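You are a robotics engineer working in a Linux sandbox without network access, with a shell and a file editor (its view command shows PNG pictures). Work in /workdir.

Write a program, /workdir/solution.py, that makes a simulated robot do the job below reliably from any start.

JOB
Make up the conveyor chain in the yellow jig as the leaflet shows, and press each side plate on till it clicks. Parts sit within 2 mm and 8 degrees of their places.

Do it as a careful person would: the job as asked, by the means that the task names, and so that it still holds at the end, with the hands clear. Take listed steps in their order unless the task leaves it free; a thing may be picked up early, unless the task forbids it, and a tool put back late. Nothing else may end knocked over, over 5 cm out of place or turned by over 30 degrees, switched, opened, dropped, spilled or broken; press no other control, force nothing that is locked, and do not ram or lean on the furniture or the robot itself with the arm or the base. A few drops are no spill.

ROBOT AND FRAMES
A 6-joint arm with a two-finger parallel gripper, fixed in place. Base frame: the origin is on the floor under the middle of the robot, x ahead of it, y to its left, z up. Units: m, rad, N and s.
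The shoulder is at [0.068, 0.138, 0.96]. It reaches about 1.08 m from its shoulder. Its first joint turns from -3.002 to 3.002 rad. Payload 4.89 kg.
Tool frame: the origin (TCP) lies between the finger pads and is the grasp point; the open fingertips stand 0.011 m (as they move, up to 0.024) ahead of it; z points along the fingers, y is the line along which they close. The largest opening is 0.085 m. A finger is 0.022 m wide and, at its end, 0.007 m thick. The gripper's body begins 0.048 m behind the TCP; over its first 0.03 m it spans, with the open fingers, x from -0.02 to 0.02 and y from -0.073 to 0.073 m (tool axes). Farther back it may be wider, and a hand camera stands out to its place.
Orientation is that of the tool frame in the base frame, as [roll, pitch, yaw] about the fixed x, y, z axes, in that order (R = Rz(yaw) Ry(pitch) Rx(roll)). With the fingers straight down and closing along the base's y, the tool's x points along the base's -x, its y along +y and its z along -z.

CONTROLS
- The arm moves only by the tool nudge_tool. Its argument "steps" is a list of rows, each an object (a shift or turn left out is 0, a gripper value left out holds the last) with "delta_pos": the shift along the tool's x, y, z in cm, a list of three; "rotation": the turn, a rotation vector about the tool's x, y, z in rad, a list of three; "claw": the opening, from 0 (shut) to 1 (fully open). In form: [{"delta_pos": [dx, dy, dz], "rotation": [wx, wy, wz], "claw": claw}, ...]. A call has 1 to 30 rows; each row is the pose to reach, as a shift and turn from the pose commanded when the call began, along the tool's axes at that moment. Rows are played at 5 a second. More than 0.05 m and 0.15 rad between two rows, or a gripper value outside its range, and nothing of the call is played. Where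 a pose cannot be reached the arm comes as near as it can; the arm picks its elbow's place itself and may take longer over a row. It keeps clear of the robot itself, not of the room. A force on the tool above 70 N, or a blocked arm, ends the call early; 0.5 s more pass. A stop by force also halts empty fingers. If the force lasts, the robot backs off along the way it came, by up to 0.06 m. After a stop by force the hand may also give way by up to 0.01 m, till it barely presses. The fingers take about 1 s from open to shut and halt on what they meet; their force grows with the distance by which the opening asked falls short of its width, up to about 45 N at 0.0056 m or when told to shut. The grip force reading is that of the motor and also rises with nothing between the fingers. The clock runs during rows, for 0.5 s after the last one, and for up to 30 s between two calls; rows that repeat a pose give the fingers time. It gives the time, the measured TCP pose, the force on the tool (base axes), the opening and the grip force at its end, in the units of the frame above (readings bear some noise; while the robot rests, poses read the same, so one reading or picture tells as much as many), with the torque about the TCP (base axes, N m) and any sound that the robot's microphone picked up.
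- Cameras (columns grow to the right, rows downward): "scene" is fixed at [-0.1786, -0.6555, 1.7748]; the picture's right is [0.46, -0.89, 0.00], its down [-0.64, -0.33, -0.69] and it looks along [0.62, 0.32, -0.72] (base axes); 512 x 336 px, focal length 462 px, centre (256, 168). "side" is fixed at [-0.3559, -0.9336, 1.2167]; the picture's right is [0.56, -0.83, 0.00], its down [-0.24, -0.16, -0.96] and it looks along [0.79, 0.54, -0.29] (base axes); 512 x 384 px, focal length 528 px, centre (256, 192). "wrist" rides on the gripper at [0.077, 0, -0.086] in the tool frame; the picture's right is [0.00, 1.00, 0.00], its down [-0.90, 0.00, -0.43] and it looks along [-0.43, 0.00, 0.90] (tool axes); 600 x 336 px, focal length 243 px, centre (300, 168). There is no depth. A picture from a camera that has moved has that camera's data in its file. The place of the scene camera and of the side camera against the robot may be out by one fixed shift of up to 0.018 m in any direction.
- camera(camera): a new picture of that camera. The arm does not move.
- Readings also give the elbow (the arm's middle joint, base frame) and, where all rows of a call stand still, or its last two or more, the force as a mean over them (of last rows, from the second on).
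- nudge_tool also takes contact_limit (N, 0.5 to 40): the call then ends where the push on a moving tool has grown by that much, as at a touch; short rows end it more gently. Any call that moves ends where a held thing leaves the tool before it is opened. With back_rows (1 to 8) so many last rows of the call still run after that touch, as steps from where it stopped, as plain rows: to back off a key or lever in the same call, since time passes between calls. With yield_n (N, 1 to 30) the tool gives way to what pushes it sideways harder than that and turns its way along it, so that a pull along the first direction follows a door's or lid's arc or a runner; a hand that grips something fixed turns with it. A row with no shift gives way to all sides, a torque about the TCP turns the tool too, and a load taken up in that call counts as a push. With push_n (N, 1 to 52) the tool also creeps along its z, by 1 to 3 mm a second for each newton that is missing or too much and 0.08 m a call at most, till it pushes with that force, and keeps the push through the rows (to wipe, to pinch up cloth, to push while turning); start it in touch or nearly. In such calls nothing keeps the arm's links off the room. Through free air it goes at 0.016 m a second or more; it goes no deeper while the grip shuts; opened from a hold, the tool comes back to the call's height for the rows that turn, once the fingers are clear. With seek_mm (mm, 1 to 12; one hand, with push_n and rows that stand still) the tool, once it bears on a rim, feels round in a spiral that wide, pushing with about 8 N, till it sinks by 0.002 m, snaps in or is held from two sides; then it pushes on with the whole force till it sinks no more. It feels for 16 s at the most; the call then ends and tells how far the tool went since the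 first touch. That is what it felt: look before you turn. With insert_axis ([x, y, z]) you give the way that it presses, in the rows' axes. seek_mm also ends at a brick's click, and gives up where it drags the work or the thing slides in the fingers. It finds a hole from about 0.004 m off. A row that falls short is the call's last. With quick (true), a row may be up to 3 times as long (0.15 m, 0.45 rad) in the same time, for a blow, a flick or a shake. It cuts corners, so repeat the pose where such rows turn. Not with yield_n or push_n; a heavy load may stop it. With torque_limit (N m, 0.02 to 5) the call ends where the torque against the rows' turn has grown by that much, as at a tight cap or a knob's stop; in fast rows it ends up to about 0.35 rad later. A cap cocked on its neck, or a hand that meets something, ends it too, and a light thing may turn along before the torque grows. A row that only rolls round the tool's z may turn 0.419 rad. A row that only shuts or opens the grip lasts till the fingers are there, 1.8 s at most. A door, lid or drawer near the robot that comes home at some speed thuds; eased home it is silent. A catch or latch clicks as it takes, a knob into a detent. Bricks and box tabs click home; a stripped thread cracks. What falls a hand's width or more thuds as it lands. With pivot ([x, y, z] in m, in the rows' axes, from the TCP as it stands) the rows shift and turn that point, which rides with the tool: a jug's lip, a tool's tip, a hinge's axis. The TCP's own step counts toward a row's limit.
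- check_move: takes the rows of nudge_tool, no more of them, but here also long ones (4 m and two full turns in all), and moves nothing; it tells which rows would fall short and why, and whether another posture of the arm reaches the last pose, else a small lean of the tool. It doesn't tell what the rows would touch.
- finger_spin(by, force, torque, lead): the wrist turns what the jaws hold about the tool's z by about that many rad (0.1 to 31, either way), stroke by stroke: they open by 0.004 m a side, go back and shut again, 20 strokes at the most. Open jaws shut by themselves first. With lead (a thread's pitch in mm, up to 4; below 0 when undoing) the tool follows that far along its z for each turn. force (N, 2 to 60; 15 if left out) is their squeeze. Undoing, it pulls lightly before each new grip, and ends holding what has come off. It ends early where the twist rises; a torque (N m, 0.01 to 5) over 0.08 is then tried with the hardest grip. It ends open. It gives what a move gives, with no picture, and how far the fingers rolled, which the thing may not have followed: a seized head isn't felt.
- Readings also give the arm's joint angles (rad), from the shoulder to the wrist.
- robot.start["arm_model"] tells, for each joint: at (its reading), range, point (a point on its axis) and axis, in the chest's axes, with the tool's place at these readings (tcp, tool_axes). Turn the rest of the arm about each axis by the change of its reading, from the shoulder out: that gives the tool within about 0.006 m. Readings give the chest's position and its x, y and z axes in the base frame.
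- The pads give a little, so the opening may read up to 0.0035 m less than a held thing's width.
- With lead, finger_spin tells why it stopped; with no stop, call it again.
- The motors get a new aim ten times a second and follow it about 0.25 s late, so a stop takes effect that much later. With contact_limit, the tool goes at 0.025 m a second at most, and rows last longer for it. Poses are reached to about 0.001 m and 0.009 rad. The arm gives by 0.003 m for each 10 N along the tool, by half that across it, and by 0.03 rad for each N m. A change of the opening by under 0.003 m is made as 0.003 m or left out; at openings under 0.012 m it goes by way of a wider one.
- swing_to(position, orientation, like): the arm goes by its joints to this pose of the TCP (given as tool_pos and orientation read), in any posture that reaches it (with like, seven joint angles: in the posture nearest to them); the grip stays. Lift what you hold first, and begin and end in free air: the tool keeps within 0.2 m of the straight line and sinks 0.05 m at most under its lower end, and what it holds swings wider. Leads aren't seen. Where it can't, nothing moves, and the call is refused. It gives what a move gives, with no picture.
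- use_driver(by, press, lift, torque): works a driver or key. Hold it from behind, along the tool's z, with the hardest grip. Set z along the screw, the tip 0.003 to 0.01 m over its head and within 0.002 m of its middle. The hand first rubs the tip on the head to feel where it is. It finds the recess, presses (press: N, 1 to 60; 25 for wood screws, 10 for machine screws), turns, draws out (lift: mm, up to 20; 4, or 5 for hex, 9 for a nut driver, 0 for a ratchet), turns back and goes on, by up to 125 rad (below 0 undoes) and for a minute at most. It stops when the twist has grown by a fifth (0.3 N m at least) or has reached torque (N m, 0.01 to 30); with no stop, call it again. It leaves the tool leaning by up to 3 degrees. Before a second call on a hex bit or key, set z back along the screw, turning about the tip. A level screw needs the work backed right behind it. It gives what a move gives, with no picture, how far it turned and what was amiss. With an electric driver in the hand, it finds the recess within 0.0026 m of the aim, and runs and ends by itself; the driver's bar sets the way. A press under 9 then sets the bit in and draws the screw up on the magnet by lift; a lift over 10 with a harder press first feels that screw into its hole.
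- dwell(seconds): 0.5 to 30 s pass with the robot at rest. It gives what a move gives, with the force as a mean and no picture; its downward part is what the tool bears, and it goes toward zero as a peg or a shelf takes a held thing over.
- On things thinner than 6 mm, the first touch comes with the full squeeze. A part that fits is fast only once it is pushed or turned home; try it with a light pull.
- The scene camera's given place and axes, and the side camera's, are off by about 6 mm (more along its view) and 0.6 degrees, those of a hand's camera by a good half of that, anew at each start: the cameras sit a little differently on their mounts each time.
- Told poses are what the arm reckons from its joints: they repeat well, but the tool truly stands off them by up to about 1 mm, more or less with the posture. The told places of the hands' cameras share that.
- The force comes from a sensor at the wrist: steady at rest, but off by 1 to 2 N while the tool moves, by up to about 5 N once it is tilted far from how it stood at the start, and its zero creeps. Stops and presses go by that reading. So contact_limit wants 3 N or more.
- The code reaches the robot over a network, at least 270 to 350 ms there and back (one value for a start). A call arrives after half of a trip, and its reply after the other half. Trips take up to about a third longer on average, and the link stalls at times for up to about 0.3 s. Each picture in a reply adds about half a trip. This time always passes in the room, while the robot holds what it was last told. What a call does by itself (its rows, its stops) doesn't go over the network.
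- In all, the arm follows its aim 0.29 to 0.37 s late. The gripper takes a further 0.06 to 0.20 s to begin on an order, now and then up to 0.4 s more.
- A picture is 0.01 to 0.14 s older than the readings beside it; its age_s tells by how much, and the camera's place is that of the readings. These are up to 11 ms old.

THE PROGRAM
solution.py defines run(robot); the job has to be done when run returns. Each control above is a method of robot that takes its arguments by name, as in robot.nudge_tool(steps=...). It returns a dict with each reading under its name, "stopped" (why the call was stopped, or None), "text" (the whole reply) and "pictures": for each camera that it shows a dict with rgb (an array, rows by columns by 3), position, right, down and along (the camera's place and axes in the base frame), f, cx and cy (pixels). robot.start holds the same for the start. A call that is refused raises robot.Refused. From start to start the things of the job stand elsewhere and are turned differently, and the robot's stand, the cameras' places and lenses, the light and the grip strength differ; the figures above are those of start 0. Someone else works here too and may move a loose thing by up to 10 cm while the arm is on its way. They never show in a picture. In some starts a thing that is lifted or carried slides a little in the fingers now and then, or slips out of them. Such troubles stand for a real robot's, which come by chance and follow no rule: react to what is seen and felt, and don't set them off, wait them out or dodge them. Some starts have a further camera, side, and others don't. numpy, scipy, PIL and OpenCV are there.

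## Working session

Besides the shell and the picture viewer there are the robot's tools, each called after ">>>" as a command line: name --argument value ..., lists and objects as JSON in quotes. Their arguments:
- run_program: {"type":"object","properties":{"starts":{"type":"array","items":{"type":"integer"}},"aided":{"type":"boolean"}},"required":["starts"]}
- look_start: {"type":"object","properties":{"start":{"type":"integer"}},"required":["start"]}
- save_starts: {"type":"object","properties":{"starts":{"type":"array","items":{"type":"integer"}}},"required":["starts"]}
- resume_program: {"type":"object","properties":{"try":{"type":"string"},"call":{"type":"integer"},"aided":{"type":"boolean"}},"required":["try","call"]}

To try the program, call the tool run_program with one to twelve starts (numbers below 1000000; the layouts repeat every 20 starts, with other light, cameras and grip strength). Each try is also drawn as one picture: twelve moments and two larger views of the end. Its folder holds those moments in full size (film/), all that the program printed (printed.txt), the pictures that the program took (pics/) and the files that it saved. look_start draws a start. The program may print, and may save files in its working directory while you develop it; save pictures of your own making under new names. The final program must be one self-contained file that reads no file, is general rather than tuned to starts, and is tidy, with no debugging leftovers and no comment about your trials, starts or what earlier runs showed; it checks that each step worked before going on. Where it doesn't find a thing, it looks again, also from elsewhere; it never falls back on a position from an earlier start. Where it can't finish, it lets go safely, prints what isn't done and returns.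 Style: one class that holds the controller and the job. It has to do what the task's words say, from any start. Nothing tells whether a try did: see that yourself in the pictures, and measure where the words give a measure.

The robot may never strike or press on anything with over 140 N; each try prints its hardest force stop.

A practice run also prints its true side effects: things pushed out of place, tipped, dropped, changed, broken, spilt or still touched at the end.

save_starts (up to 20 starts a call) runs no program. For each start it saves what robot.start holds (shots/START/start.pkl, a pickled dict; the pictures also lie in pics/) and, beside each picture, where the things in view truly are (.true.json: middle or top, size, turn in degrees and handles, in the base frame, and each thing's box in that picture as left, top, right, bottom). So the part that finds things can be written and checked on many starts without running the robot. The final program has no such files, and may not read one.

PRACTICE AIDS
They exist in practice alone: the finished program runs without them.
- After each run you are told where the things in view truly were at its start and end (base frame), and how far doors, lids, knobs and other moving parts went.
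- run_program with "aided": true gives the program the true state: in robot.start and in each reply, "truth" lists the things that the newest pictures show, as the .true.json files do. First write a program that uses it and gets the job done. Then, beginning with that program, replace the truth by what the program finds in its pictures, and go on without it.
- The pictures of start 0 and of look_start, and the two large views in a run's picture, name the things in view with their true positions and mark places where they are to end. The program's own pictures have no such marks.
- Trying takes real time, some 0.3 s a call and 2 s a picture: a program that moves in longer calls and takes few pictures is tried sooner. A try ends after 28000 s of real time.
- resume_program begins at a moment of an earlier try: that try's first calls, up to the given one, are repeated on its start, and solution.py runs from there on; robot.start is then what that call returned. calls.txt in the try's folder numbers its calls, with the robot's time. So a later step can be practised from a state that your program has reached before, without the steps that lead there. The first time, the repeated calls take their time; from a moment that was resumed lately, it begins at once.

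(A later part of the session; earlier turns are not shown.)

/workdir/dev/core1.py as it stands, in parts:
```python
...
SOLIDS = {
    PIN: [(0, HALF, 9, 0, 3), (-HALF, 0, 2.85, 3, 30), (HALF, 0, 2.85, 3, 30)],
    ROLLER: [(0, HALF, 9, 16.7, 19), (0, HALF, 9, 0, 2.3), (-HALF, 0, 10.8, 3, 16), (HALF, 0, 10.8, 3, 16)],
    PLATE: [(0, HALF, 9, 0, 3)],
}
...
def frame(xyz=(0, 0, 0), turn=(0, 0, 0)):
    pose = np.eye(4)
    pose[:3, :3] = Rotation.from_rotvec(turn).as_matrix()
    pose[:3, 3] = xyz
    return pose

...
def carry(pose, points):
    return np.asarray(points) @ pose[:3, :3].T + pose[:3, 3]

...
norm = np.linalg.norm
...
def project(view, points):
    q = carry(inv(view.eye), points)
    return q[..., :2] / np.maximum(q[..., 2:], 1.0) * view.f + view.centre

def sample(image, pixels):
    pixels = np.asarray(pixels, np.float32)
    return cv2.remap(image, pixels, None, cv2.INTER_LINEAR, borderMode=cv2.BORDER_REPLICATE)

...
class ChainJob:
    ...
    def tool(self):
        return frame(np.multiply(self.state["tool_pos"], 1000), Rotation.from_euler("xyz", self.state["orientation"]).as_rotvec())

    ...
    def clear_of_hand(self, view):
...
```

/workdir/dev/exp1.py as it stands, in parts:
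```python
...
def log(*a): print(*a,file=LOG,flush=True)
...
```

>>> run_program --starts '[20,21,25,27,29,30,34,35]' --aided true

```text
start 20: the program ran to its end; ended at 388 s after 252 calls; force stops 0; side effects: none; picture: runs/008_start20/film.png
truly, at the start (base frame, m): chain jig middle [0.728, -0.262, 0.757], turned -135.0 degrees; pin link middle [0.825, -0.004, 0.775], turned -128.0 degrees; pin link middle [0.892, -0.057, 0.775], turned -128.0 degrees; pin link middle [0.959, -0.109, 0.775], turned -128.0 degrees; roller link middle [0.844, 0.075, 0.762], turned -135.0 degrees; roller link middle [0.986, -0.01, 0.762], turned -128.0 degrees; roller link middle [0.402, -0.526, 0.75], turned -49.0 degrees; roller link middle [0.495, -0.516, 0.762], turned -135.0 degrees; side plate middle [0.47, -0.357, 0.766], turned -135.0 degrees; side plate middle [0.53, -0.417, 0.766], turned -135.0 degrees; side plate middle [0.59, -0.477, 0.766], turned -135.0 degrees; parts board middle [0.499, -0.449, 0.752], turned -135.0 degrees
truly, at the end (base frame, m): chain jig middle [0.728, -0.262, 0.757], turned -135.0 degrees; pin link middle [0.783, -0.208, 0.77], turned -135.0 degrees; pin link middle [0.728, -0.262, 0.77], turned -135.0 degrees; pin link middle [0.674, -0.316, 0.77], turned -135.0 degrees; roller link middle [0.809, -0.181, 0.768], turned -134.0 degrees; roller link middle [0.755, -0.235, 0.768], turned -137.0 degrees; roller link middle [0.701, -0.289, 0.768], turned 46.0 degrees; roller link middle [0.647, -0.343, 0.768], turned 44.0 degrees; side plate middle [0.783, -0.208, 0.779], turned -135.0 degrees; side plate middle [0.728, -0.262, 0.779], turned -135.0 degrees; side plate middle [0.674, -0.316, 0.779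], turned -135.0 degrees; parts board middle [0.499, -0.449, 0.752], turned -135.0 degrees; chain leaflet middle [0.953, -0.472, 0.873], turned -125.0 degrees; parts board middle [0.92, -0.021, 0.75], turned -128.0 degrees; pump body middle [0.728, -0.262, 0.454], turned -135.0 degrees

start 21: the program ran to its end; ended at 382 s after 248 calls; force stops 0; side effects: none; picture: runs/008_start21/film.png
truly, at the start (base frame, m): chain jig middle [0.438, 0.339, 0.757], turned -45.0 degrees; pin link middle [0.165, 0.458, 0.775], turned -50.0 degrees; pin link middle [0.23, 0.513, 0.775], turned -50.0 degrees; pin link middle [0.295, 0.568, 0.775], turned -50.0 degrees; roller link middle [0.457, 0.435, 0.75], turned 178.0 degrees; roller link middle [0.204, 0.614, 0.762], turned -50.0 degrees; roller link middle [0.431, 0.223, 0.75], turned -43.0 degrees; roller link middle [0.697, 0.089, 0.762], turned -46.0 degrees; side plate middle [0.537, 0.068, 0.766], turned -46.0 degrees; side plate middle [0.599, 0.126, 0.766], turned -46.0 degrees; side plate middle [0.66, 0.185, 0.766], turned -46.0 degrees; parts board middle [0.201, 0.547, 0.75], turned -50.0 degrees
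truly, at the end (base frame, m): chain jig middle [0.438, 0.339, 0.757], turned -45.0 degrees; pin link middle [0.385, 0.394, 0.77], turned -45.0 degrees; pin link middle [0.439, 0.34, 0.77], turned -45.0 degrees; pin link middle [0.492, 0.286, 0.77], turned -45.0 degrees; roller link middle [0.358, 0.42, 0.768], turned -44.0 degrees; roller link middle [0.412, 0.367, 0.768], turned 135.0 degrees; roller link middle [0.465, 0.313, 0.768], turned -46.0 degrees; roller link middle [0.519, 0.259, 0.768], turned -44.0 degrees; side plate middle [0.385, 0.394, 0.779], turned 135.0 degrees; side plate middle [0.439, 0.34, 0.779], turned -45.0 degrees; side plate middle [0.492, 0.286, 0.779], turned -45.0 degrees; parts board middle [0.63, 0.094, 0.752], turned -46.0 degrees; chain leaflet middle [0.658, 0.569, 0.873], turned -45.0 degrees; parts board middle [0.201, 0.547, 0.75], turned -50.0 degrees

start 25: the program ran to its end; ended at 405 s after 258 calls; force stops 0; side effects: none; picture: runs/008_start25/film.png
truly, at the start (base frame, m): chain jig middle [0.474, 0.445, 0.757], turned -45.0 degrees; pin link middle [0.205, 0.561, 0.775], turned -54.0 degrees; pin link middle [0.273, 0.611, 0.775], turned -54.0 degrees; pin link middle [0.342, 0.661, 0.775], turned -54.0 degrees; roller link middle [0.487, 0.548, 0.75], turned -3.0 degrees; roller link middle [0.254, 0.714, 0.762], turned -54.0 degrees; roller link middle [0.472, 0.238, 0.75], turned -57.0 degrees; roller link middle [0.72, 0.199, 0.762], turned -45.0 degrees; side plate middle [0.561, 0.175, 0.766], turned -45.0 degrees; side plate middle [0.621, 0.235, 0.766], turned -45.0 degrees; side plate middle [0.682, 0.295, 0.766], turned -45.0 degrees; parts board middle [0.247,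 0.647, 0.75], turned -54.0 degrees
truly, at the end (base frame, m): chain jig middle [0.474, 0.445, 0.757], turned -45.0 degrees; pin link middle [0.42, 0.5, 0.77], turned -45.0 degrees; pin link middle [0.474, 0.446, 0.77], turned -45.0 degrees; pin link middle [0.528, 0.392, 0.77], turned -45.0 degrees; roller link middle [0.393, 0.526, 0.768], turned 136.0 degrees; roller link middle [0.447, 0.473, 0.768], turned -45.0 degrees; roller link middle [0.501, 0.419, 0.768], turned -44.0 degrees; roller link middle [0.555, 0.365, 0.768], turned -45.0 degrees; side plate middle [0.42, 0.5, 0.779], turned 135.0 degrees; side plate middle [0.474, 0.446, 0.779], turned -45.0 degrees; side plate middle [0.528, 0.392, 0.779], turned -45.0 degrees; parts board middle [0.653, 0.203, 0.752], turned -45.0 degrees; chain leaflet middle [0.696, 0.665, 0.873], turned -52.0 degrees; parts board middle [0.247, 0.647, 0.75], turned -54.0 degrees; pump body middle [0.474, 0.445, 0.454], turned -45.0 degrees

start 27: the program ran to its end; ended at 382 s after 242 calls; force stops 0; side effects: none; picture: runs/008_start27/film.png
truly, at the start (base frame, m): chain jig middle [0.474, 0.445, 0.757], turned -45.0 degrees; pin link middle [0.188, 0.553, 0.775], turned -51.0 degrees; pin link middle [0.254, 0.606, 0.775], turned -51.0 degrees; pin link middle [0.32, 0.66, 0.775], turned -51.0 degrees; roller link middle [0.271, 0.509, 0.75], turned 109.0 degrees; roller link middle [0.23, 0.709, 0.762], turned -51.0 degrees; roller link middle [0.662, 0.408, 0.75], turned -62.0 degrees; roller link middle [0.724, 0.21, 0.762], turned -42.0 degrees; side plate middle [0.567, 0.175, 0.766], turned -42.0 degrees; side plate middle [0.623, 0.239, 0.766], turned -42.0 degrees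; side plate middle [0.679, 0.303, 0.766], turned -42.0 degrees; parts board middle [0.657, 0.209, 0.752], turned -42.0 degrees; parts board middle [0.226, 0.641, 0.75], turned -51.0 degrees
truly, at the end (base frame, m): chain jig middle [0.474, 0.445, 0.757], turned -45.0 degrees; pin link middle [0.42, 0.5, 0.77], turned -45.0 degrees; pin link middle [0.474, 0.446, 0.77], turned -45.0 degrees; pin link middle [0.528, 0.392, 0.77], turned -45.0 degrees; roller link middle [0.393, 0.527, 0.768], turned 135.0 degrees; roller link middle [0.447, 0.473, 0.768], turned -45.0 degrees; roller link middle [0.501, 0.419, 0.768], turned 135.0 degrees; roller link middle [0.555, 0.365, 0.768], turned -46.0 degrees; side plate middle [0.42, 0.5, 0.779], turned 135.0 degrees; side plate middle [0.474, 0.446, 0.779], turned -45.0 degrees; side plate middle [0.528, 0.392, 0.779], turned -45.0 degrees; parts board middle [0.657, 0.209, 0.752], turned -42.0 degrees; chain leaflet middle [0.709, 0.636, 0.873], turned -54.0 degrees; parts board middle [0.226, 0.641, 0.75], turned -51.0 degrees; pump body middle [0.474, 0.445, 0.454], turned -45.0 degrees

start 29: the program ran to its end; ended at 409 s after 238 calls; force stops 0; side effects: none; picture: runs/008_start29/film.png
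truly, at the start (base frame, m): chain jig middle [0.438, 0.339, 0.757], turned -45.0 degrees; pin link middle [0.186, 0.437, 0.775], turned -41.0 degrees; pin link middle [0.242, 0.501, 0.775], turned -41.0 degrees; pin link middle [0.298, 0.565, 0.775], turned -41.0 degrees; roller link middle [0.419, 0.526, 0.75], turned -104.0 degrees; roller link middle [0.2, 0.597, 0.762], turned -41.0 degrees; roller link middle [0.439, 0.066, 0.75], turned 137.0 degrees; roller link middle [0.693, 0.106, 0.762], turned -45.0 degrees; side plate middle [0.534, 0.081, 0.766], turned -45.0 degrees; side plate middle [0.594, 0.142, 0.766], turned -45.0 degrees; side plate middle [0.654, 0.202, 0.766], turned -45.0 degrees; parts board middle [0.626, 0.11, 0.752], turned -45.0 degrees
truly, at the end (base frame, m): chain jig middle [0.438, 0.339, 0.757], turned -45.0 degrees; pin link middle [0.384, 0.394, 0.77], turned -46.0 degrees; pin link middle [0.439, 0.34, 0.77], turned -45.0 degrees; pin link middle [0.492, 0.286, 0.77], turned -45.0 degrees; roller link middle [0.358, 0.42, 0.768], turned -45.0 degrees; roller link middle [0.412, 0.367, 0.768], turned 136.0 degrees; roller link middle [0.466, 0.313, 0.768], turned 135.0 degrees; roller link middle [0.519, 0.259, 0.768], turned -46.0 degrees; side plate middle [0.384, 0.394, 0.779], turned 134.0 degrees; side plate middle [0.439, 0.34, 0.779], turned -45.0 degrees; side plate middle [0.492, 0.286, 0.779], turned -45.0 degrees; parts board middle [0.626, 0.11, 0.752], turned -45.0 degrees; chain leaflet middle [0.657, 0.578, 0.873], turned -34.0 degrees; parts board middle [0.208, 0.53, 0.75], turned -41.0 degrees; pump body middle [0.438, 0.339, 0.454], turned -45.0 degrees

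start 30: the program ran to its end; ended at 111 s after 70 calls; force stops 0; side effects: none; picture: runs/008_start30/film.png
truly, at the start (base frame, m): chain jig middle [0.403, 0.728, 0.757], turned -45.0 degrees; pin link middle [0.129, 0.82, 0.775], turned -52.0 degrees; pin link middle [0.196, 0.872, 0.775], turned -52.0 degrees; pin link middle [0.263, 0.924, 0.775], turned -52.0 degrees; roller link middle [0.204, 0.67, 0.75], turned -98.0 degrees; roller link middle [0.174, 0.975, 0.762], turned -52.0 degrees; roller link middle [0.471, 0.386, 0.75], turned -174.0 degrees; roller link middle [0.658, 0.495, 0.762], turned -45.0 degrees; side plate middle [0.498, 0.47, 0.766], turned -45.0 degrees; side plate middle [0.559, 0.53, 0.766], turned -45.0 degrees; side plate middle [0.619, 0.591, 0.766], turned -45.0 degrees; parts board middle [0.59, 0.499, 0.752], turned -45.0 degrees
truly, at the end (base frame, m): chain jig middle [0.403, 0.728, 0.757], turned -45.0 degrees; pin link middle [0.349, 0.783, 0.77], turned -45.0 degrees; pin link middle [0.403, 0.728, 0.77], turned -45.0 degrees; pin link middle [0.263, 0.924, 0.775], turned -52.0 degrees; roller link middle [0.204, 0.67, 0.75], turned -98.0 degrees; roller link middle [0.174, 0.975, 0.762], turned -52.0 degrees; roller link middle [0.471, 0.386, 0.75], turned -174.0 degrees; roller link middle [0.658, 0.495, 0.762], turned -45.0 degrees; side plate middle [0.498, 0.47, 0.766], turned -45.0 degrees; side plate middle [0.559, 0.53, 0.766], turned -45.0 degrees; side plate middle [0.619, 0.591, 0.766], turned -45.0 degrees; chain leaflet middle [0.618, 0.982, 0.873], turned -52.0 degrees; parts board middle [0.59, 0.499, 0.752], turned -45.0 degrees; parts board middle [0.169, 0.908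, 0.75], turned -52.0 degrees

start 34: the program ran to its end; ended at 56 s after 32 calls; force stops 0; side effects: none; picture: runs/008_start34/film.png
truly, at the start (base frame, m): chain jig middle [0.438, 0.481, 0.757], turned -45.0 degrees; pin link middle [0.17, 0.592, 0.775], turned -47.0 degrees; pin link middle [0.232, 0.65, 0.775], turned -47.0 degrees; pin link middle [0.295, 0.708, 0.775], turned -47.0 degrees; roller link middle [0.224, 0.546, 0.75], turned -149.0 degrees; roller link middle [0.201, 0.75, 0.762], turned -47.0 degrees; roller link middle [0.434, 0.288, 0.75], turned 63.0 degrees; roller link middle [0.692, 0.247, 0.762], turned -41.0 degrees; side plate middle [0.535, 0.212, 0.766], turned -41.0 degrees; side plate middle [0.591, 0.276, 0.766], turned -41.0 degrees; side plate middle [0.647, 0.34, 0.766], turned -41.0 degrees; parts board middle [0.202, 0.683, 0.75], turned -47.0 degrees
truly, at the end (base frame, m): chain jig middle [0.438, 0.481, 0.757], turned -45.0 degrees; pin link middle [0.17, 0.592, 0.775], turned -61.0 degrees; pin link middle [0.232, 0.65, 0.775], turned -47.0 degrees; pin link middle [0.295, 0.708, 0.775], turned -47.0 degrees; roller link middle [0.224, 0.546, 0.75], turned -149.0 degrees; roller link middle [0.201, 0.75, 0.762], turned -47.0 degrees; roller link middle [0.434, 0.288, 0.75], turned 63.0 degrees; roller link middle [0.692, 0.247, 0.762], turned -41.0 degrees; side plate middle [0.535, 0.212, 0.766], turned -41.0 degrees; side plate middle [0.591, 0.276, 0.766], turned -41.0 degrees; side plate middle [0.647, 0.34, 0.766], turned -41.0 degrees; chain leaflet middle [0.694, 0.685, 0.873], turned -34.0 degrees; parts board middle [0.625, 0.246, 0.752], turned -41.0 degrees;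 parts board middle [0.202, 0.683, 0.75], turned -47.0 degrees

start 35: the program ran to its end; ended at 373 s after 247 calls; force stops 0; side effects: none; picture: runs/008_start35/film.png
truly, at the start (base frame, m): chain jig middle [0.438, 0.339, 0.757], turned -45.0 degrees; pin link middle [0.149, 0.46, 0.775], turned -57.0 degrees; pin link middle [0.221, 0.506, 0.775], turned -57.0 degrees; pin link middle [0.292, 0.552, 0.775], turned -57.0 degrees; roller link middle [0.11, 0.38, 0.75], turned 67.0 degrees; roller link middle [0.207, 0.61, 0.762], turned -57.0 degrees; roller link middle [0.694, 0.28, 0.75], turned 113.0 degrees; roller link middle [0.69, 0.11, 0.762], turned -43.0 degrees; side plate middle [0.531, 0.08, 0.766], turned -43.0 degrees; side plate middle [0.59, 0.142, 0.766], turned -43.0 degrees; side plate middle [0.648, 0.204, 0.766], turned -43.0 degrees; parts board middle [0.622, 0.112, 0.752], turned -43.0 degrees
truly, at the end (base frame, m): chain jig middle [0.438, 0.34, 0.757], turned -45.0 degrees; pin link middle [0.385, 0.394, 0.77], turned -45.0 degrees; pin link middle [0.439, 0.34, 0.77], turned -45.0 degrees; pin link middle [0.493, 0.286, 0.77], turned -45.0 degrees; roller link middle [0.358, 0.421, 0.768], turned 135.0 degrees; roller link middle [0.412, 0.367, 0.768], turned 135.0 degrees; roller link middle [0.466, 0.313, 0.768], turned 135.0 degrees; roller link middle [0.52, 0.259, 0.768], turned -46.0 degrees; side plate middle [0.385, 0.394, 0.779], turned 135.0 degrees; side plate middle [0.439, 0.34, 0.779], turned -45.0 degrees; side plate middle [0.493, 0.286, 0.779], turned -45.0 degrees; parts board middle [0.622, 0.112, 0.752], turned -43.0 degrees; chain leaflet middle [0.657, 0.567, 0.873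], turned -49.0 degrees; parts board middle [0.196, 0.544, 0.75], turned -57.0 degrees
```

```bash
cd /workdir; cat > dev/f.sh <<'E'
sed 's/  */ /g; s/the force on the tool changed by as much as was asked; the commanded pose now lies on the row.s line, as far along as the tool got/TOUCH/; s/\(\.[0-9][0-9]\)[0-9]\{4,\}/\1/g; s/array//g; s/; the commanded pose is now the measured one//'
E
for d in runs/008_*; do echo == $d; grep -E "LOST|seek|thud|left|slid|heard" $d/dbg.txt | grep -v "^snap\|^\[" | sh dev/f.sh | cut -c1-260; done; grep -h -m1 -A1 "heard" runs/008_start20/dbg.txt
```

```text
== runs/008_start20
 press 30 -0.08 ['heard: snap'] [-6.9, 1.5, 29.6] 0.0
 press 30 -0.18 ['heard: snap'] [-3.0, 1.3, 28.5] 0.0
 press 30 -0.18 ['heard: snap'] [-4.4, 3.4, 30.1] 0.0
== runs/008_start21
 seek [-0.21 0.27 1.2 ] ['the tool went since the first touch: [-0.0003, 0.0008, -0.0002]', 'stopped in row 3: it sank and bears again, or is held from two sides'] [-0.8, -0.1, 1.2] 0.0441
 press 15 0.99 ['heard: snap'] [-3.3, -2.1, 13.8] 0.0
 press 30 0.59 ['heard: snap'] [-5.1, -3.6, 31.1] 0.0
 press 15 0.99 ['heard: snap'] [-1.9, -1.1, 12.8] 0.0
== runs/008_start25
 seek [-0.65 -0.98 0.59] ['the tool went since the first touch: [-0.0012, -0.0008, 0.0001]', 'stopped in row 3: it sank and bears again, or is held from two sides'] [1.6, 0.2, 0.7] 0.0439
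 seek [-0.83 0.53 0.84] ['the tool went since the first touch: [-0.0002, -0.0004, 0.0001]', 'stopped in row 3: it sank and bears again, or is held from two sides'] [0.2, -0.3, 1.0] 0.0176
 press 30 0.51 ['heard: snap'] [-3.6, -4.1, 30.3] 0.0
 press 15 1.01 ['heard: snap'] [-1.6, 0.3, 13.7] 0.0
 press 15 0.61 ['heard: snap'] [-3.9, -2.2, 16.4] 0.0
== runs/008_start27
 press 30 0.46 ['heard: snap'] [-2.3, -2.9, 27.6] 0.0
 press 30 0.26 ['heard: snap'] [-4.7, -1.2, 28.1] 0.0
 press 30 0.36 ['heard: snap'] [-5.0, -0.3, 27.7] 0.0
== runs/008_start29
 seek [ 0.15 -0.17 0.2 ] ['the tool went since the first touch: [-0.0002, 0.0, 0.0001]', 'stopped in row 3: it sank and bears again, or is held from two sides'] [-0.7, 0.2, 1.3] 0.0176
 press 30 0.47 ['heard: snap'] [-2.3, -1.2, 30.3] 0.0
 press 30 0.67 ['heard: snap'] [-6.6, -3.1, 29.1] 0.0
 press 30 0.47 ['heard: snap'] [-5.2, -3.2, 31.2] 0.0
== runs/008_start30
LOST [(([-76.29, 0.51, -2.53, 0. , 0. , -0.05]), 0, [0.755, 0.785]), (([ 0.78, -0.26, -2.53, 0. , 0. , -0.05]), 0, [0.755, 0.785]), (([-236.77, 39.54, 2.47, 0. , 0. , -7.05]), 0, [0.76, 0.791])]
== runs/008_start34
 lift ['stopped in row 5: the held thing left the tool'] [0.0, 0.1, -0.4] 0.0228
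LOST [(([-267.48, -110.13, 2.3 , 0. , 0. , -16.06]), 0, [0.76, 0.791]), (([-264.56, -25.28, 2.3 , 0. , 0. , -2.06]), 0, [0.76, 0.791]), (([-260.94, 60.28, 2.3 , 0. , 0. , -2.06]), 0, [0.76, 0.791])]
== runs/008_start35
 press 15 0.34 ['heard: snap'] [-2.7, -1.7, 15.4] 0.0
 press 30 0.34 ['heard: snap'] [-4.7, -1.7, 28.6] 0.0
 press 30 0.34 ['heard: snap'] [-7.4, -2.9, 30.7] 0.0
   press 30 -0.08524770651183644 ['heard: snap'] [-6.9, 1.5, 29.6] 0.0
snap ['stopped', 'text', 'time_s', 'tool_pos', 'orientation', 'contact_force', 'mean force', 'wrist_torque', 'opening', 'gripper_force', 'joint angles', 'elbow', "joints allow a turn about the tool's z of", 'chest position', 'chest axes', 'heard', 'truth', 'pictures']
```

```bash
cd /workdir; tail -12 runs/008_start30/dbg.txt | sh dev/f.sh | cut -c1-220; sed -n 2,10p runs/008_start34/dbg.txt | sh dev/f.sh| cut -c1-200; for d in runs/008_*; do echo == $d; grep -E "tlift" $d/dbg.txt | sh dev/f.sh | sed 's/tlift//; s/[][(),]//g' | tr '\n' '|'; echo; done; python - <<'E'
import pickle,cv2,numpy as np
D=pickle.load(open('runs/008_start25/data.pkl','rb'))
idx=[i for i,d in enumerate(D) if d['tag']=='v1']; ims=[]
for k in (1,4,8):
    S={d['tag']:d for d in D[idx[k]:idx[k+1]]}
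    ims.append(np.hstack([cv2.resize(S[t]['rgb'][110:290,200:400,::-1],None,fx=1.8,fy=1.8,interpolation=cv2.INTER_CUBIC) for t in('pre','lift','hover','in','after')]))
cv2.imwrite('dev/a.png',np.vstack(ims))
E
```

```text
 truth [(([ 0.78, -0.26, -2.53, 0. , 0. , -0.05]), 0)]
pin link 2 fit [-0.24 0.56 -0.2 -0.24 -0.16 -0.28] 0.83
 flat [-0.27 0.58 -0.15 -0. -0. -0.24] 0.83
 down [] [-0.6, -0.6, -0.2] 0.0584
 pre [-0.06 0.05 0.02 0. 0. 0.27] 0.79
 grip 0.0 26.7 [-0.6, -0.5, -0.2]
 lift [] [-0.9, 0.2, -0.3] 0.0
 tlift []
 held [ 1.4 -1.21 -1.09 0.55 -0.6 3.51] 0.93
 held [ 1.77 -1.59 -0. 0. -0. 3.42] 0.89
 carry [] [-0.5, 0.1, -1.2] 0.0
LOST [(([-76.29, 0.51, -2.53, 0. , 0. , -0.05]), 0, [0.755, 0.785]), (([ 0.78, -0.26, -2.53, 0. , 0. , -0.05]), 0, [0.755, 0.785]), (([-236.77, 39.54, 2.47, 0. , 0. , -7.05]), 0, [0.76, 0.791])]
pin link -2 fit [-0.07 -1.06 -0.15 -0.76 0.19 -0.04] 0.75
 flat [-0.05 -0.97 -0.37 -0. 0. 0.19] 0.75
 down [] [-0.3, -0.1, 0.4] 0.0584
 pre [-0.17 -0.44 0.36 0. 0. -0.11] 0.76
 grip 44.0 32.0 [0.1, 0.0, 0.4]
 lift ['stopped in row 5: the held thing left the tool'] [0.0, 0.1, -0.4] 0.0228
 tlift []
 held [-1.17 0. -0.44 -0.94 -0.21 0.35] 0.10
 held [ 0. -0.43 -0. -0. -0. 0.21] 0.07
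== runs/008_start20
   0.81 -0.77 14.3  0|   0.18 -0.32 14.06 0|   0.76 -0.36 14.49 0|   0.84 -0.09 9.01 0|  |  -0.3  -0.51 8.62 1|  0.1  0.83 8.45 0|  -0.54 -1.78 -0.17 0|   0.37 -2.28 0.28 0|  0.57 0.25 0.43 0|
== runs/008_start21
  -0.4  0.58 14.83 0|  -0.18 0.37 15.66 0|   0.07 0.79 13.7  0|  -0.84 -0.57 8.9  1|  0.35 0.02 9.27 0|  -0.15 0.69 9.99 0|  0.67 0.54 9.51 0|  0.26 0.29 1.47 0|  0.2  0.82 1.75 0|   0.29 -0.23 1.32 0|
== runs/008_start25
   0.49 -0.01 14.1  0|  -0.1  0.16 14.3  0|  -0.35 0.53 13.64 0|  -0.34 -0.1  9.  0|   0.37 -0.07 9.72 0|  -0.07 0.84 10.27 0|  -0.42 0.91 9.26 0|  0.74 0.71 1.28 0|   0.98 -0.06 1.13 0|  0.57 0.76 1.42 0|
== runs/008_start27
  -0.31 -0.61 15.52 0|   0.55 -0.5  15.29 0|  -0.54 -0.53 15.12 0|   0.23 -0.81 9.7  0|  0.53 0.44 9.27 0|   0.  -0.18 9.1  0|  0.09 0.59 9.59 0|  -0.  1.1  1.82 0|  0.58 0.21 1.79 0|  -0.21 1.55 1.18 0|
== runs/008_start29
  -0.59 -0.54 15.28 0|  -1.8  0.19 16.55 0|  -1.01 0.41 14.65 0|  -0.36 -0.63 9.22 0|  -0.86 1.22 9.33 0|   0.24 -0.23 9.52 0|  -0.62 0.28 10.42 0|  0.  0.21 1.42 0|  -0.56 -0.16 1.29 0|  -1.06 0.68 1.6  0|
== runs/008_start30
   0.27 -0.35 15.38 0|   0.15 0.09 15.86 0|  |
== runs/008_start34
  |
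== runs/008_start35
   0.13 0.72 14.92 0|  -0.68 0.39 15.41 0|   0.46 0.2  15.6  0|  -0.22 -0.17 9.76 0|  -0.06 -0.39 9.55 0|  -0.39 0.73 10.66 0|   0.59 -0.3  9.53 0|   0.11 -0.42 1.7  0|   0.57 -0.57 1.59 0|   0.72 -0.35 1.11 0|
```

View /workdir/dev/a.png

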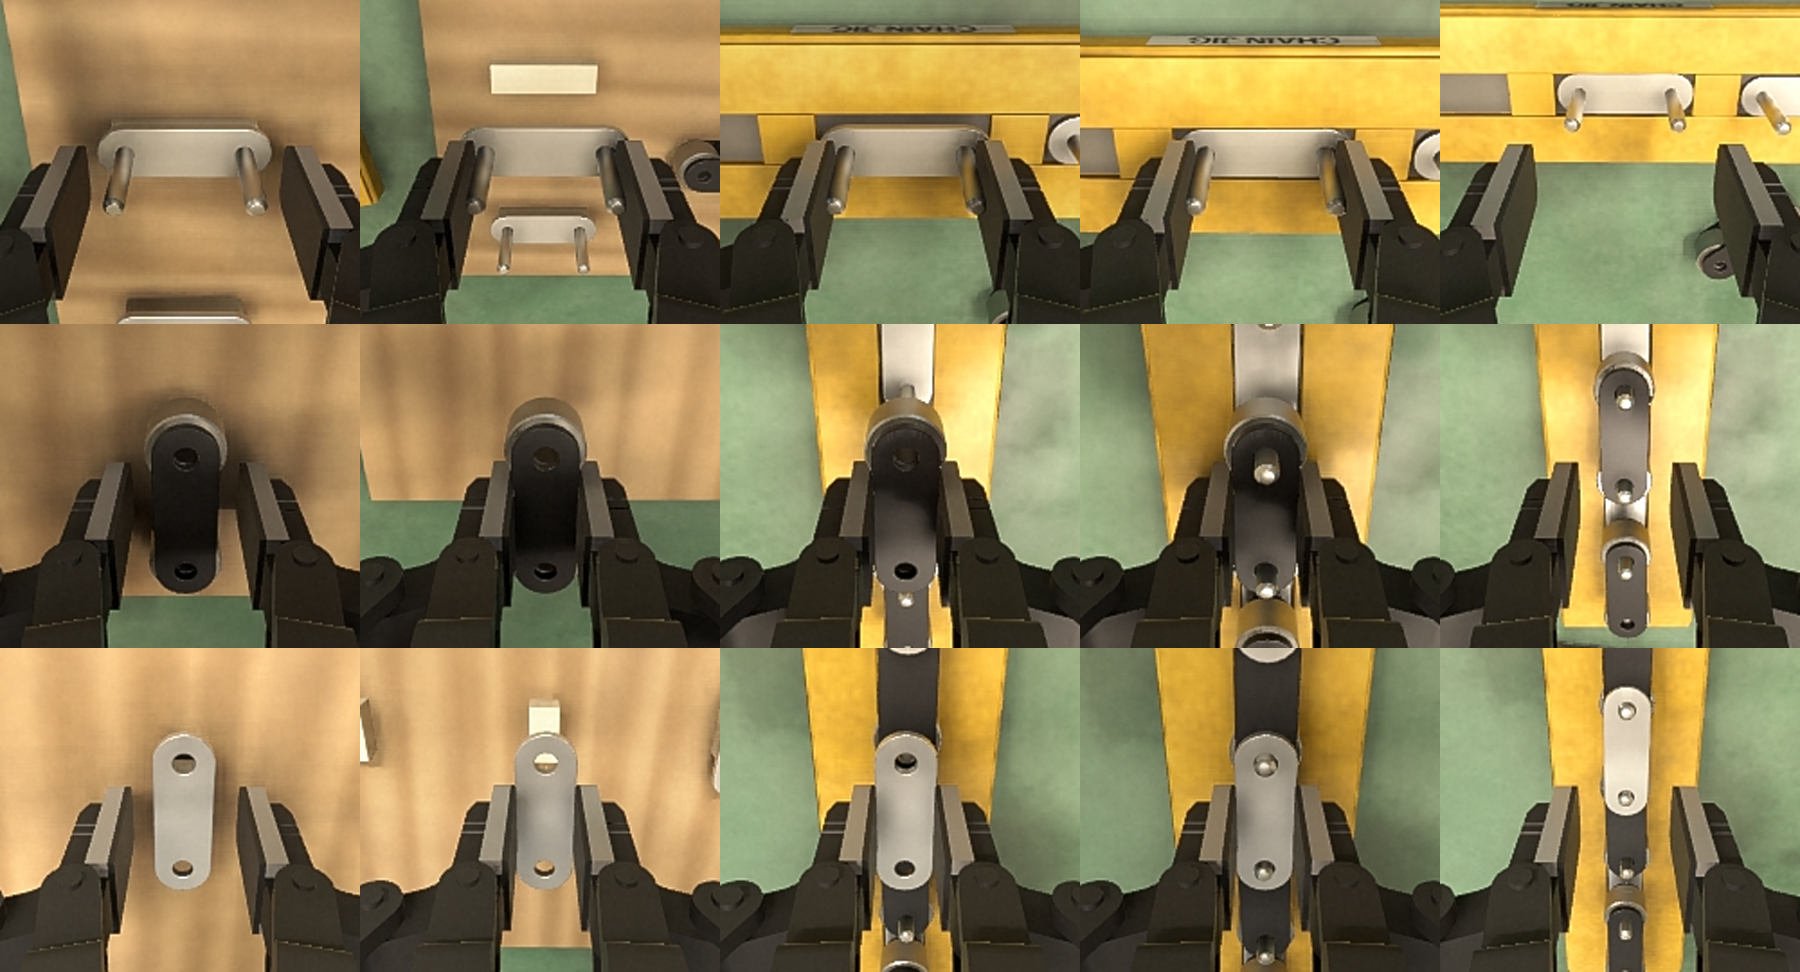

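```bash
cd /workdir
cat > dev/col.py <<'E'
import sys,glob,pickle; sys.path.insert(0,'dev')
from core1 import *
np.set_printoptions(precision=2,suppress=True,linewidth=220)
def mk(d):
    rgb=d['rgb'].astype(np.float32); return SimpleNamespace(eye=d['eye'],tool=d['tool'],f=243.3,centre=np.array([299.5,167.5]),rgb=rgb,tone=np.sqrt(128*rgb),opening=d['opening'])
D=pickle.load(open('runs/008_start30/data.pkl','rb'))
for d in D[-5:-1]: print(d['tag'],d['tool'][:3,3])
plot=np.full((800,1600,3),255,np.uint8)
for n,f in enumerate(sorted(glob.glob('runs/008_*/data.pkl'))):
    D=pickle.load(open(f,'rb')); S={}
    for d in D:
        if d['tag'] not in('v1','v2','after','lost'): continue
        v=mk(d); im=cv2.GaussianBlur(v.rgb,(0,0),1); cl=ChainJob.clear_of_hand(None,v); J=d['jig']
        def add(k,P):
            u=project(v,P)[None]; c=sample(im,u)[0][sample(cl,u)[0]>.99]; S.setdefault(k,[]).extend(c)
        xs=np.linspace(-140,140,30)
        add('yel',carry(J,[(x,y,0) for x in xs for y in(-25,)])); add('bench',carry(J,[(x,y,-18) for x in xs for y in(-55,-70)]))
        for t in d['truth']:
            P=frame(np.r_[t['centre'][:2],t['foot_top_z'][0]]*1000,(0,0,np.radians(t['yaw'])))
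            if t['name'] in SOLIDS and norm(P[:2,3]-v.tool[:2,3])<100: add(t['name'][:3],carry(P,[(x,y,SOLIDS[t['name']][0][4]) for x in(-8,0,8) for y in(-5.5,5.5)]))
            if t['name']=='parts board' and P[2,3]>700: add('wood',carry(P,[(x,y,12) for x in(-90,0,90) for y in np.linspace(-120,120,9)]))
    o=f[-11:-9]
    for k,col in(('yel',(0,200,200)),('bench',(0,160,0)),('wood',(40,90,160)),('pin',(255,0,0)),('sid',(255,0,255)),('rol',(0,0,0))):
        if not len(S.get(k,[])): continue
        c=np.array(S[k])+8; a=np.log(c[:,[0,2]]/c[:,1:2]); o+=f' {k}{np.median(a,0)}{np.percentile(c[:,1]-8,[10,50,90]).astype(int)}'
        for p in a: cv2.circle(plot,(int(n%4*400+200+p[0]*300),int(n//4*400+60-p[1]*250)),1,col,-1)
    print(o)
cv2.imwrite('dev/a.png',plot)
E
python dev/col.py; grep -h hover runs/008_*/dbg.txt | sh dev/f.sh | python -c "
import sys,re
for l in sys.stdin:
    m=re.findall(r'-?\d+\.?\d*',l)
    if l.count('((')and(abs(float(m[0]))>1.5 or abs(float(m[1]))>1.5 or int(m[3])>1): print(l[:150].strip())"
```

```text
v1 [287.43 888.45 849.61]
v2 [283.45 891.25 845.9 ]
pre [276.64 897.09 833.08]
lift [274.68 898.01 834.12]
20 yel[ 0.25 -0.85][128 159 182] bench[-0.1  -0.24][106 125 148] wood[ 0.23 -0.38][ 93 127 152] pin[ 0.07 -0.11][ 97 161 240] sid[ 0.05 -0.09][163 217 254] rol[ 0.08 -0.1 ][ 34  57 100]
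21 yel[ 0.19 -0.79][155 175 192] bench[-0.17 -0.17][117 140 152] wood[ 0.17 -0.3 ][107 137 158] pin[ 0.01 -0.04][116 181 236] sid[ 0.   -0.03][173 190 235] rol[ 0.02 -0.03][46 56 78]
25 yel[ 0.14 -0.72][182 218 240] bench[-0.1  -0.24][152 177 197] wood[ 0.22 -0.38][133 168 198] pin[ 0.06 -0.12][148 216 254] sid[ 0.05 -0.11][198 222 254] rol[ 0.09 -0.11][ 59  65 117]
27 yel[ 0.2  -0.81][132 149 166] bench[-0.18 -0.18][102 119 138] wood[ 0.17 -0.31][ 99 128 152] pin[ 0.01 -0.05][ 94 154 208] sid[ 0.   -0.05][159 176 213] rol[ 0.02 -0.03][41 52 78]
29 yel[ 0.19 -0.89][147 176 193] bench[-0.16 -0.26][118 143 157] wood[ 0.17 -0.38][109 141 163] pin[ 0.01 -0.12][ 69 177 232] sid[ 0.01 -0.11][172 182 225] rol[ 0.03 -0.1 ][43 54 84]
30 yel[ 0.18 -0.81][177 203 230] bench[-0.14 -0.21][134 158 180] wood[ 0.19 -0.34][129 162 186] pin[ 0.03 -0.09][184 213 254]
34 yel[ 0.2 -0.7][199 202 212] bench[-0.15 -0.16][104 155 161] wood[ 0.2  -0.29][105 140 162] pin[ 0.04 -0.04][156 173 249] rol[ 0.05 -0.02][52 62 73]
35 yel[ 0.19 -0.81][149 171 193] bench[-0.18 -0.19][119 141 158] wood[ 0.16 -0.32][111 139 162] pin[ 0.01 -0.07][100 172 228] sid[ 0.   -0.04][172 189 234] rol[ 0.01 -0.04][45 58 91]
```

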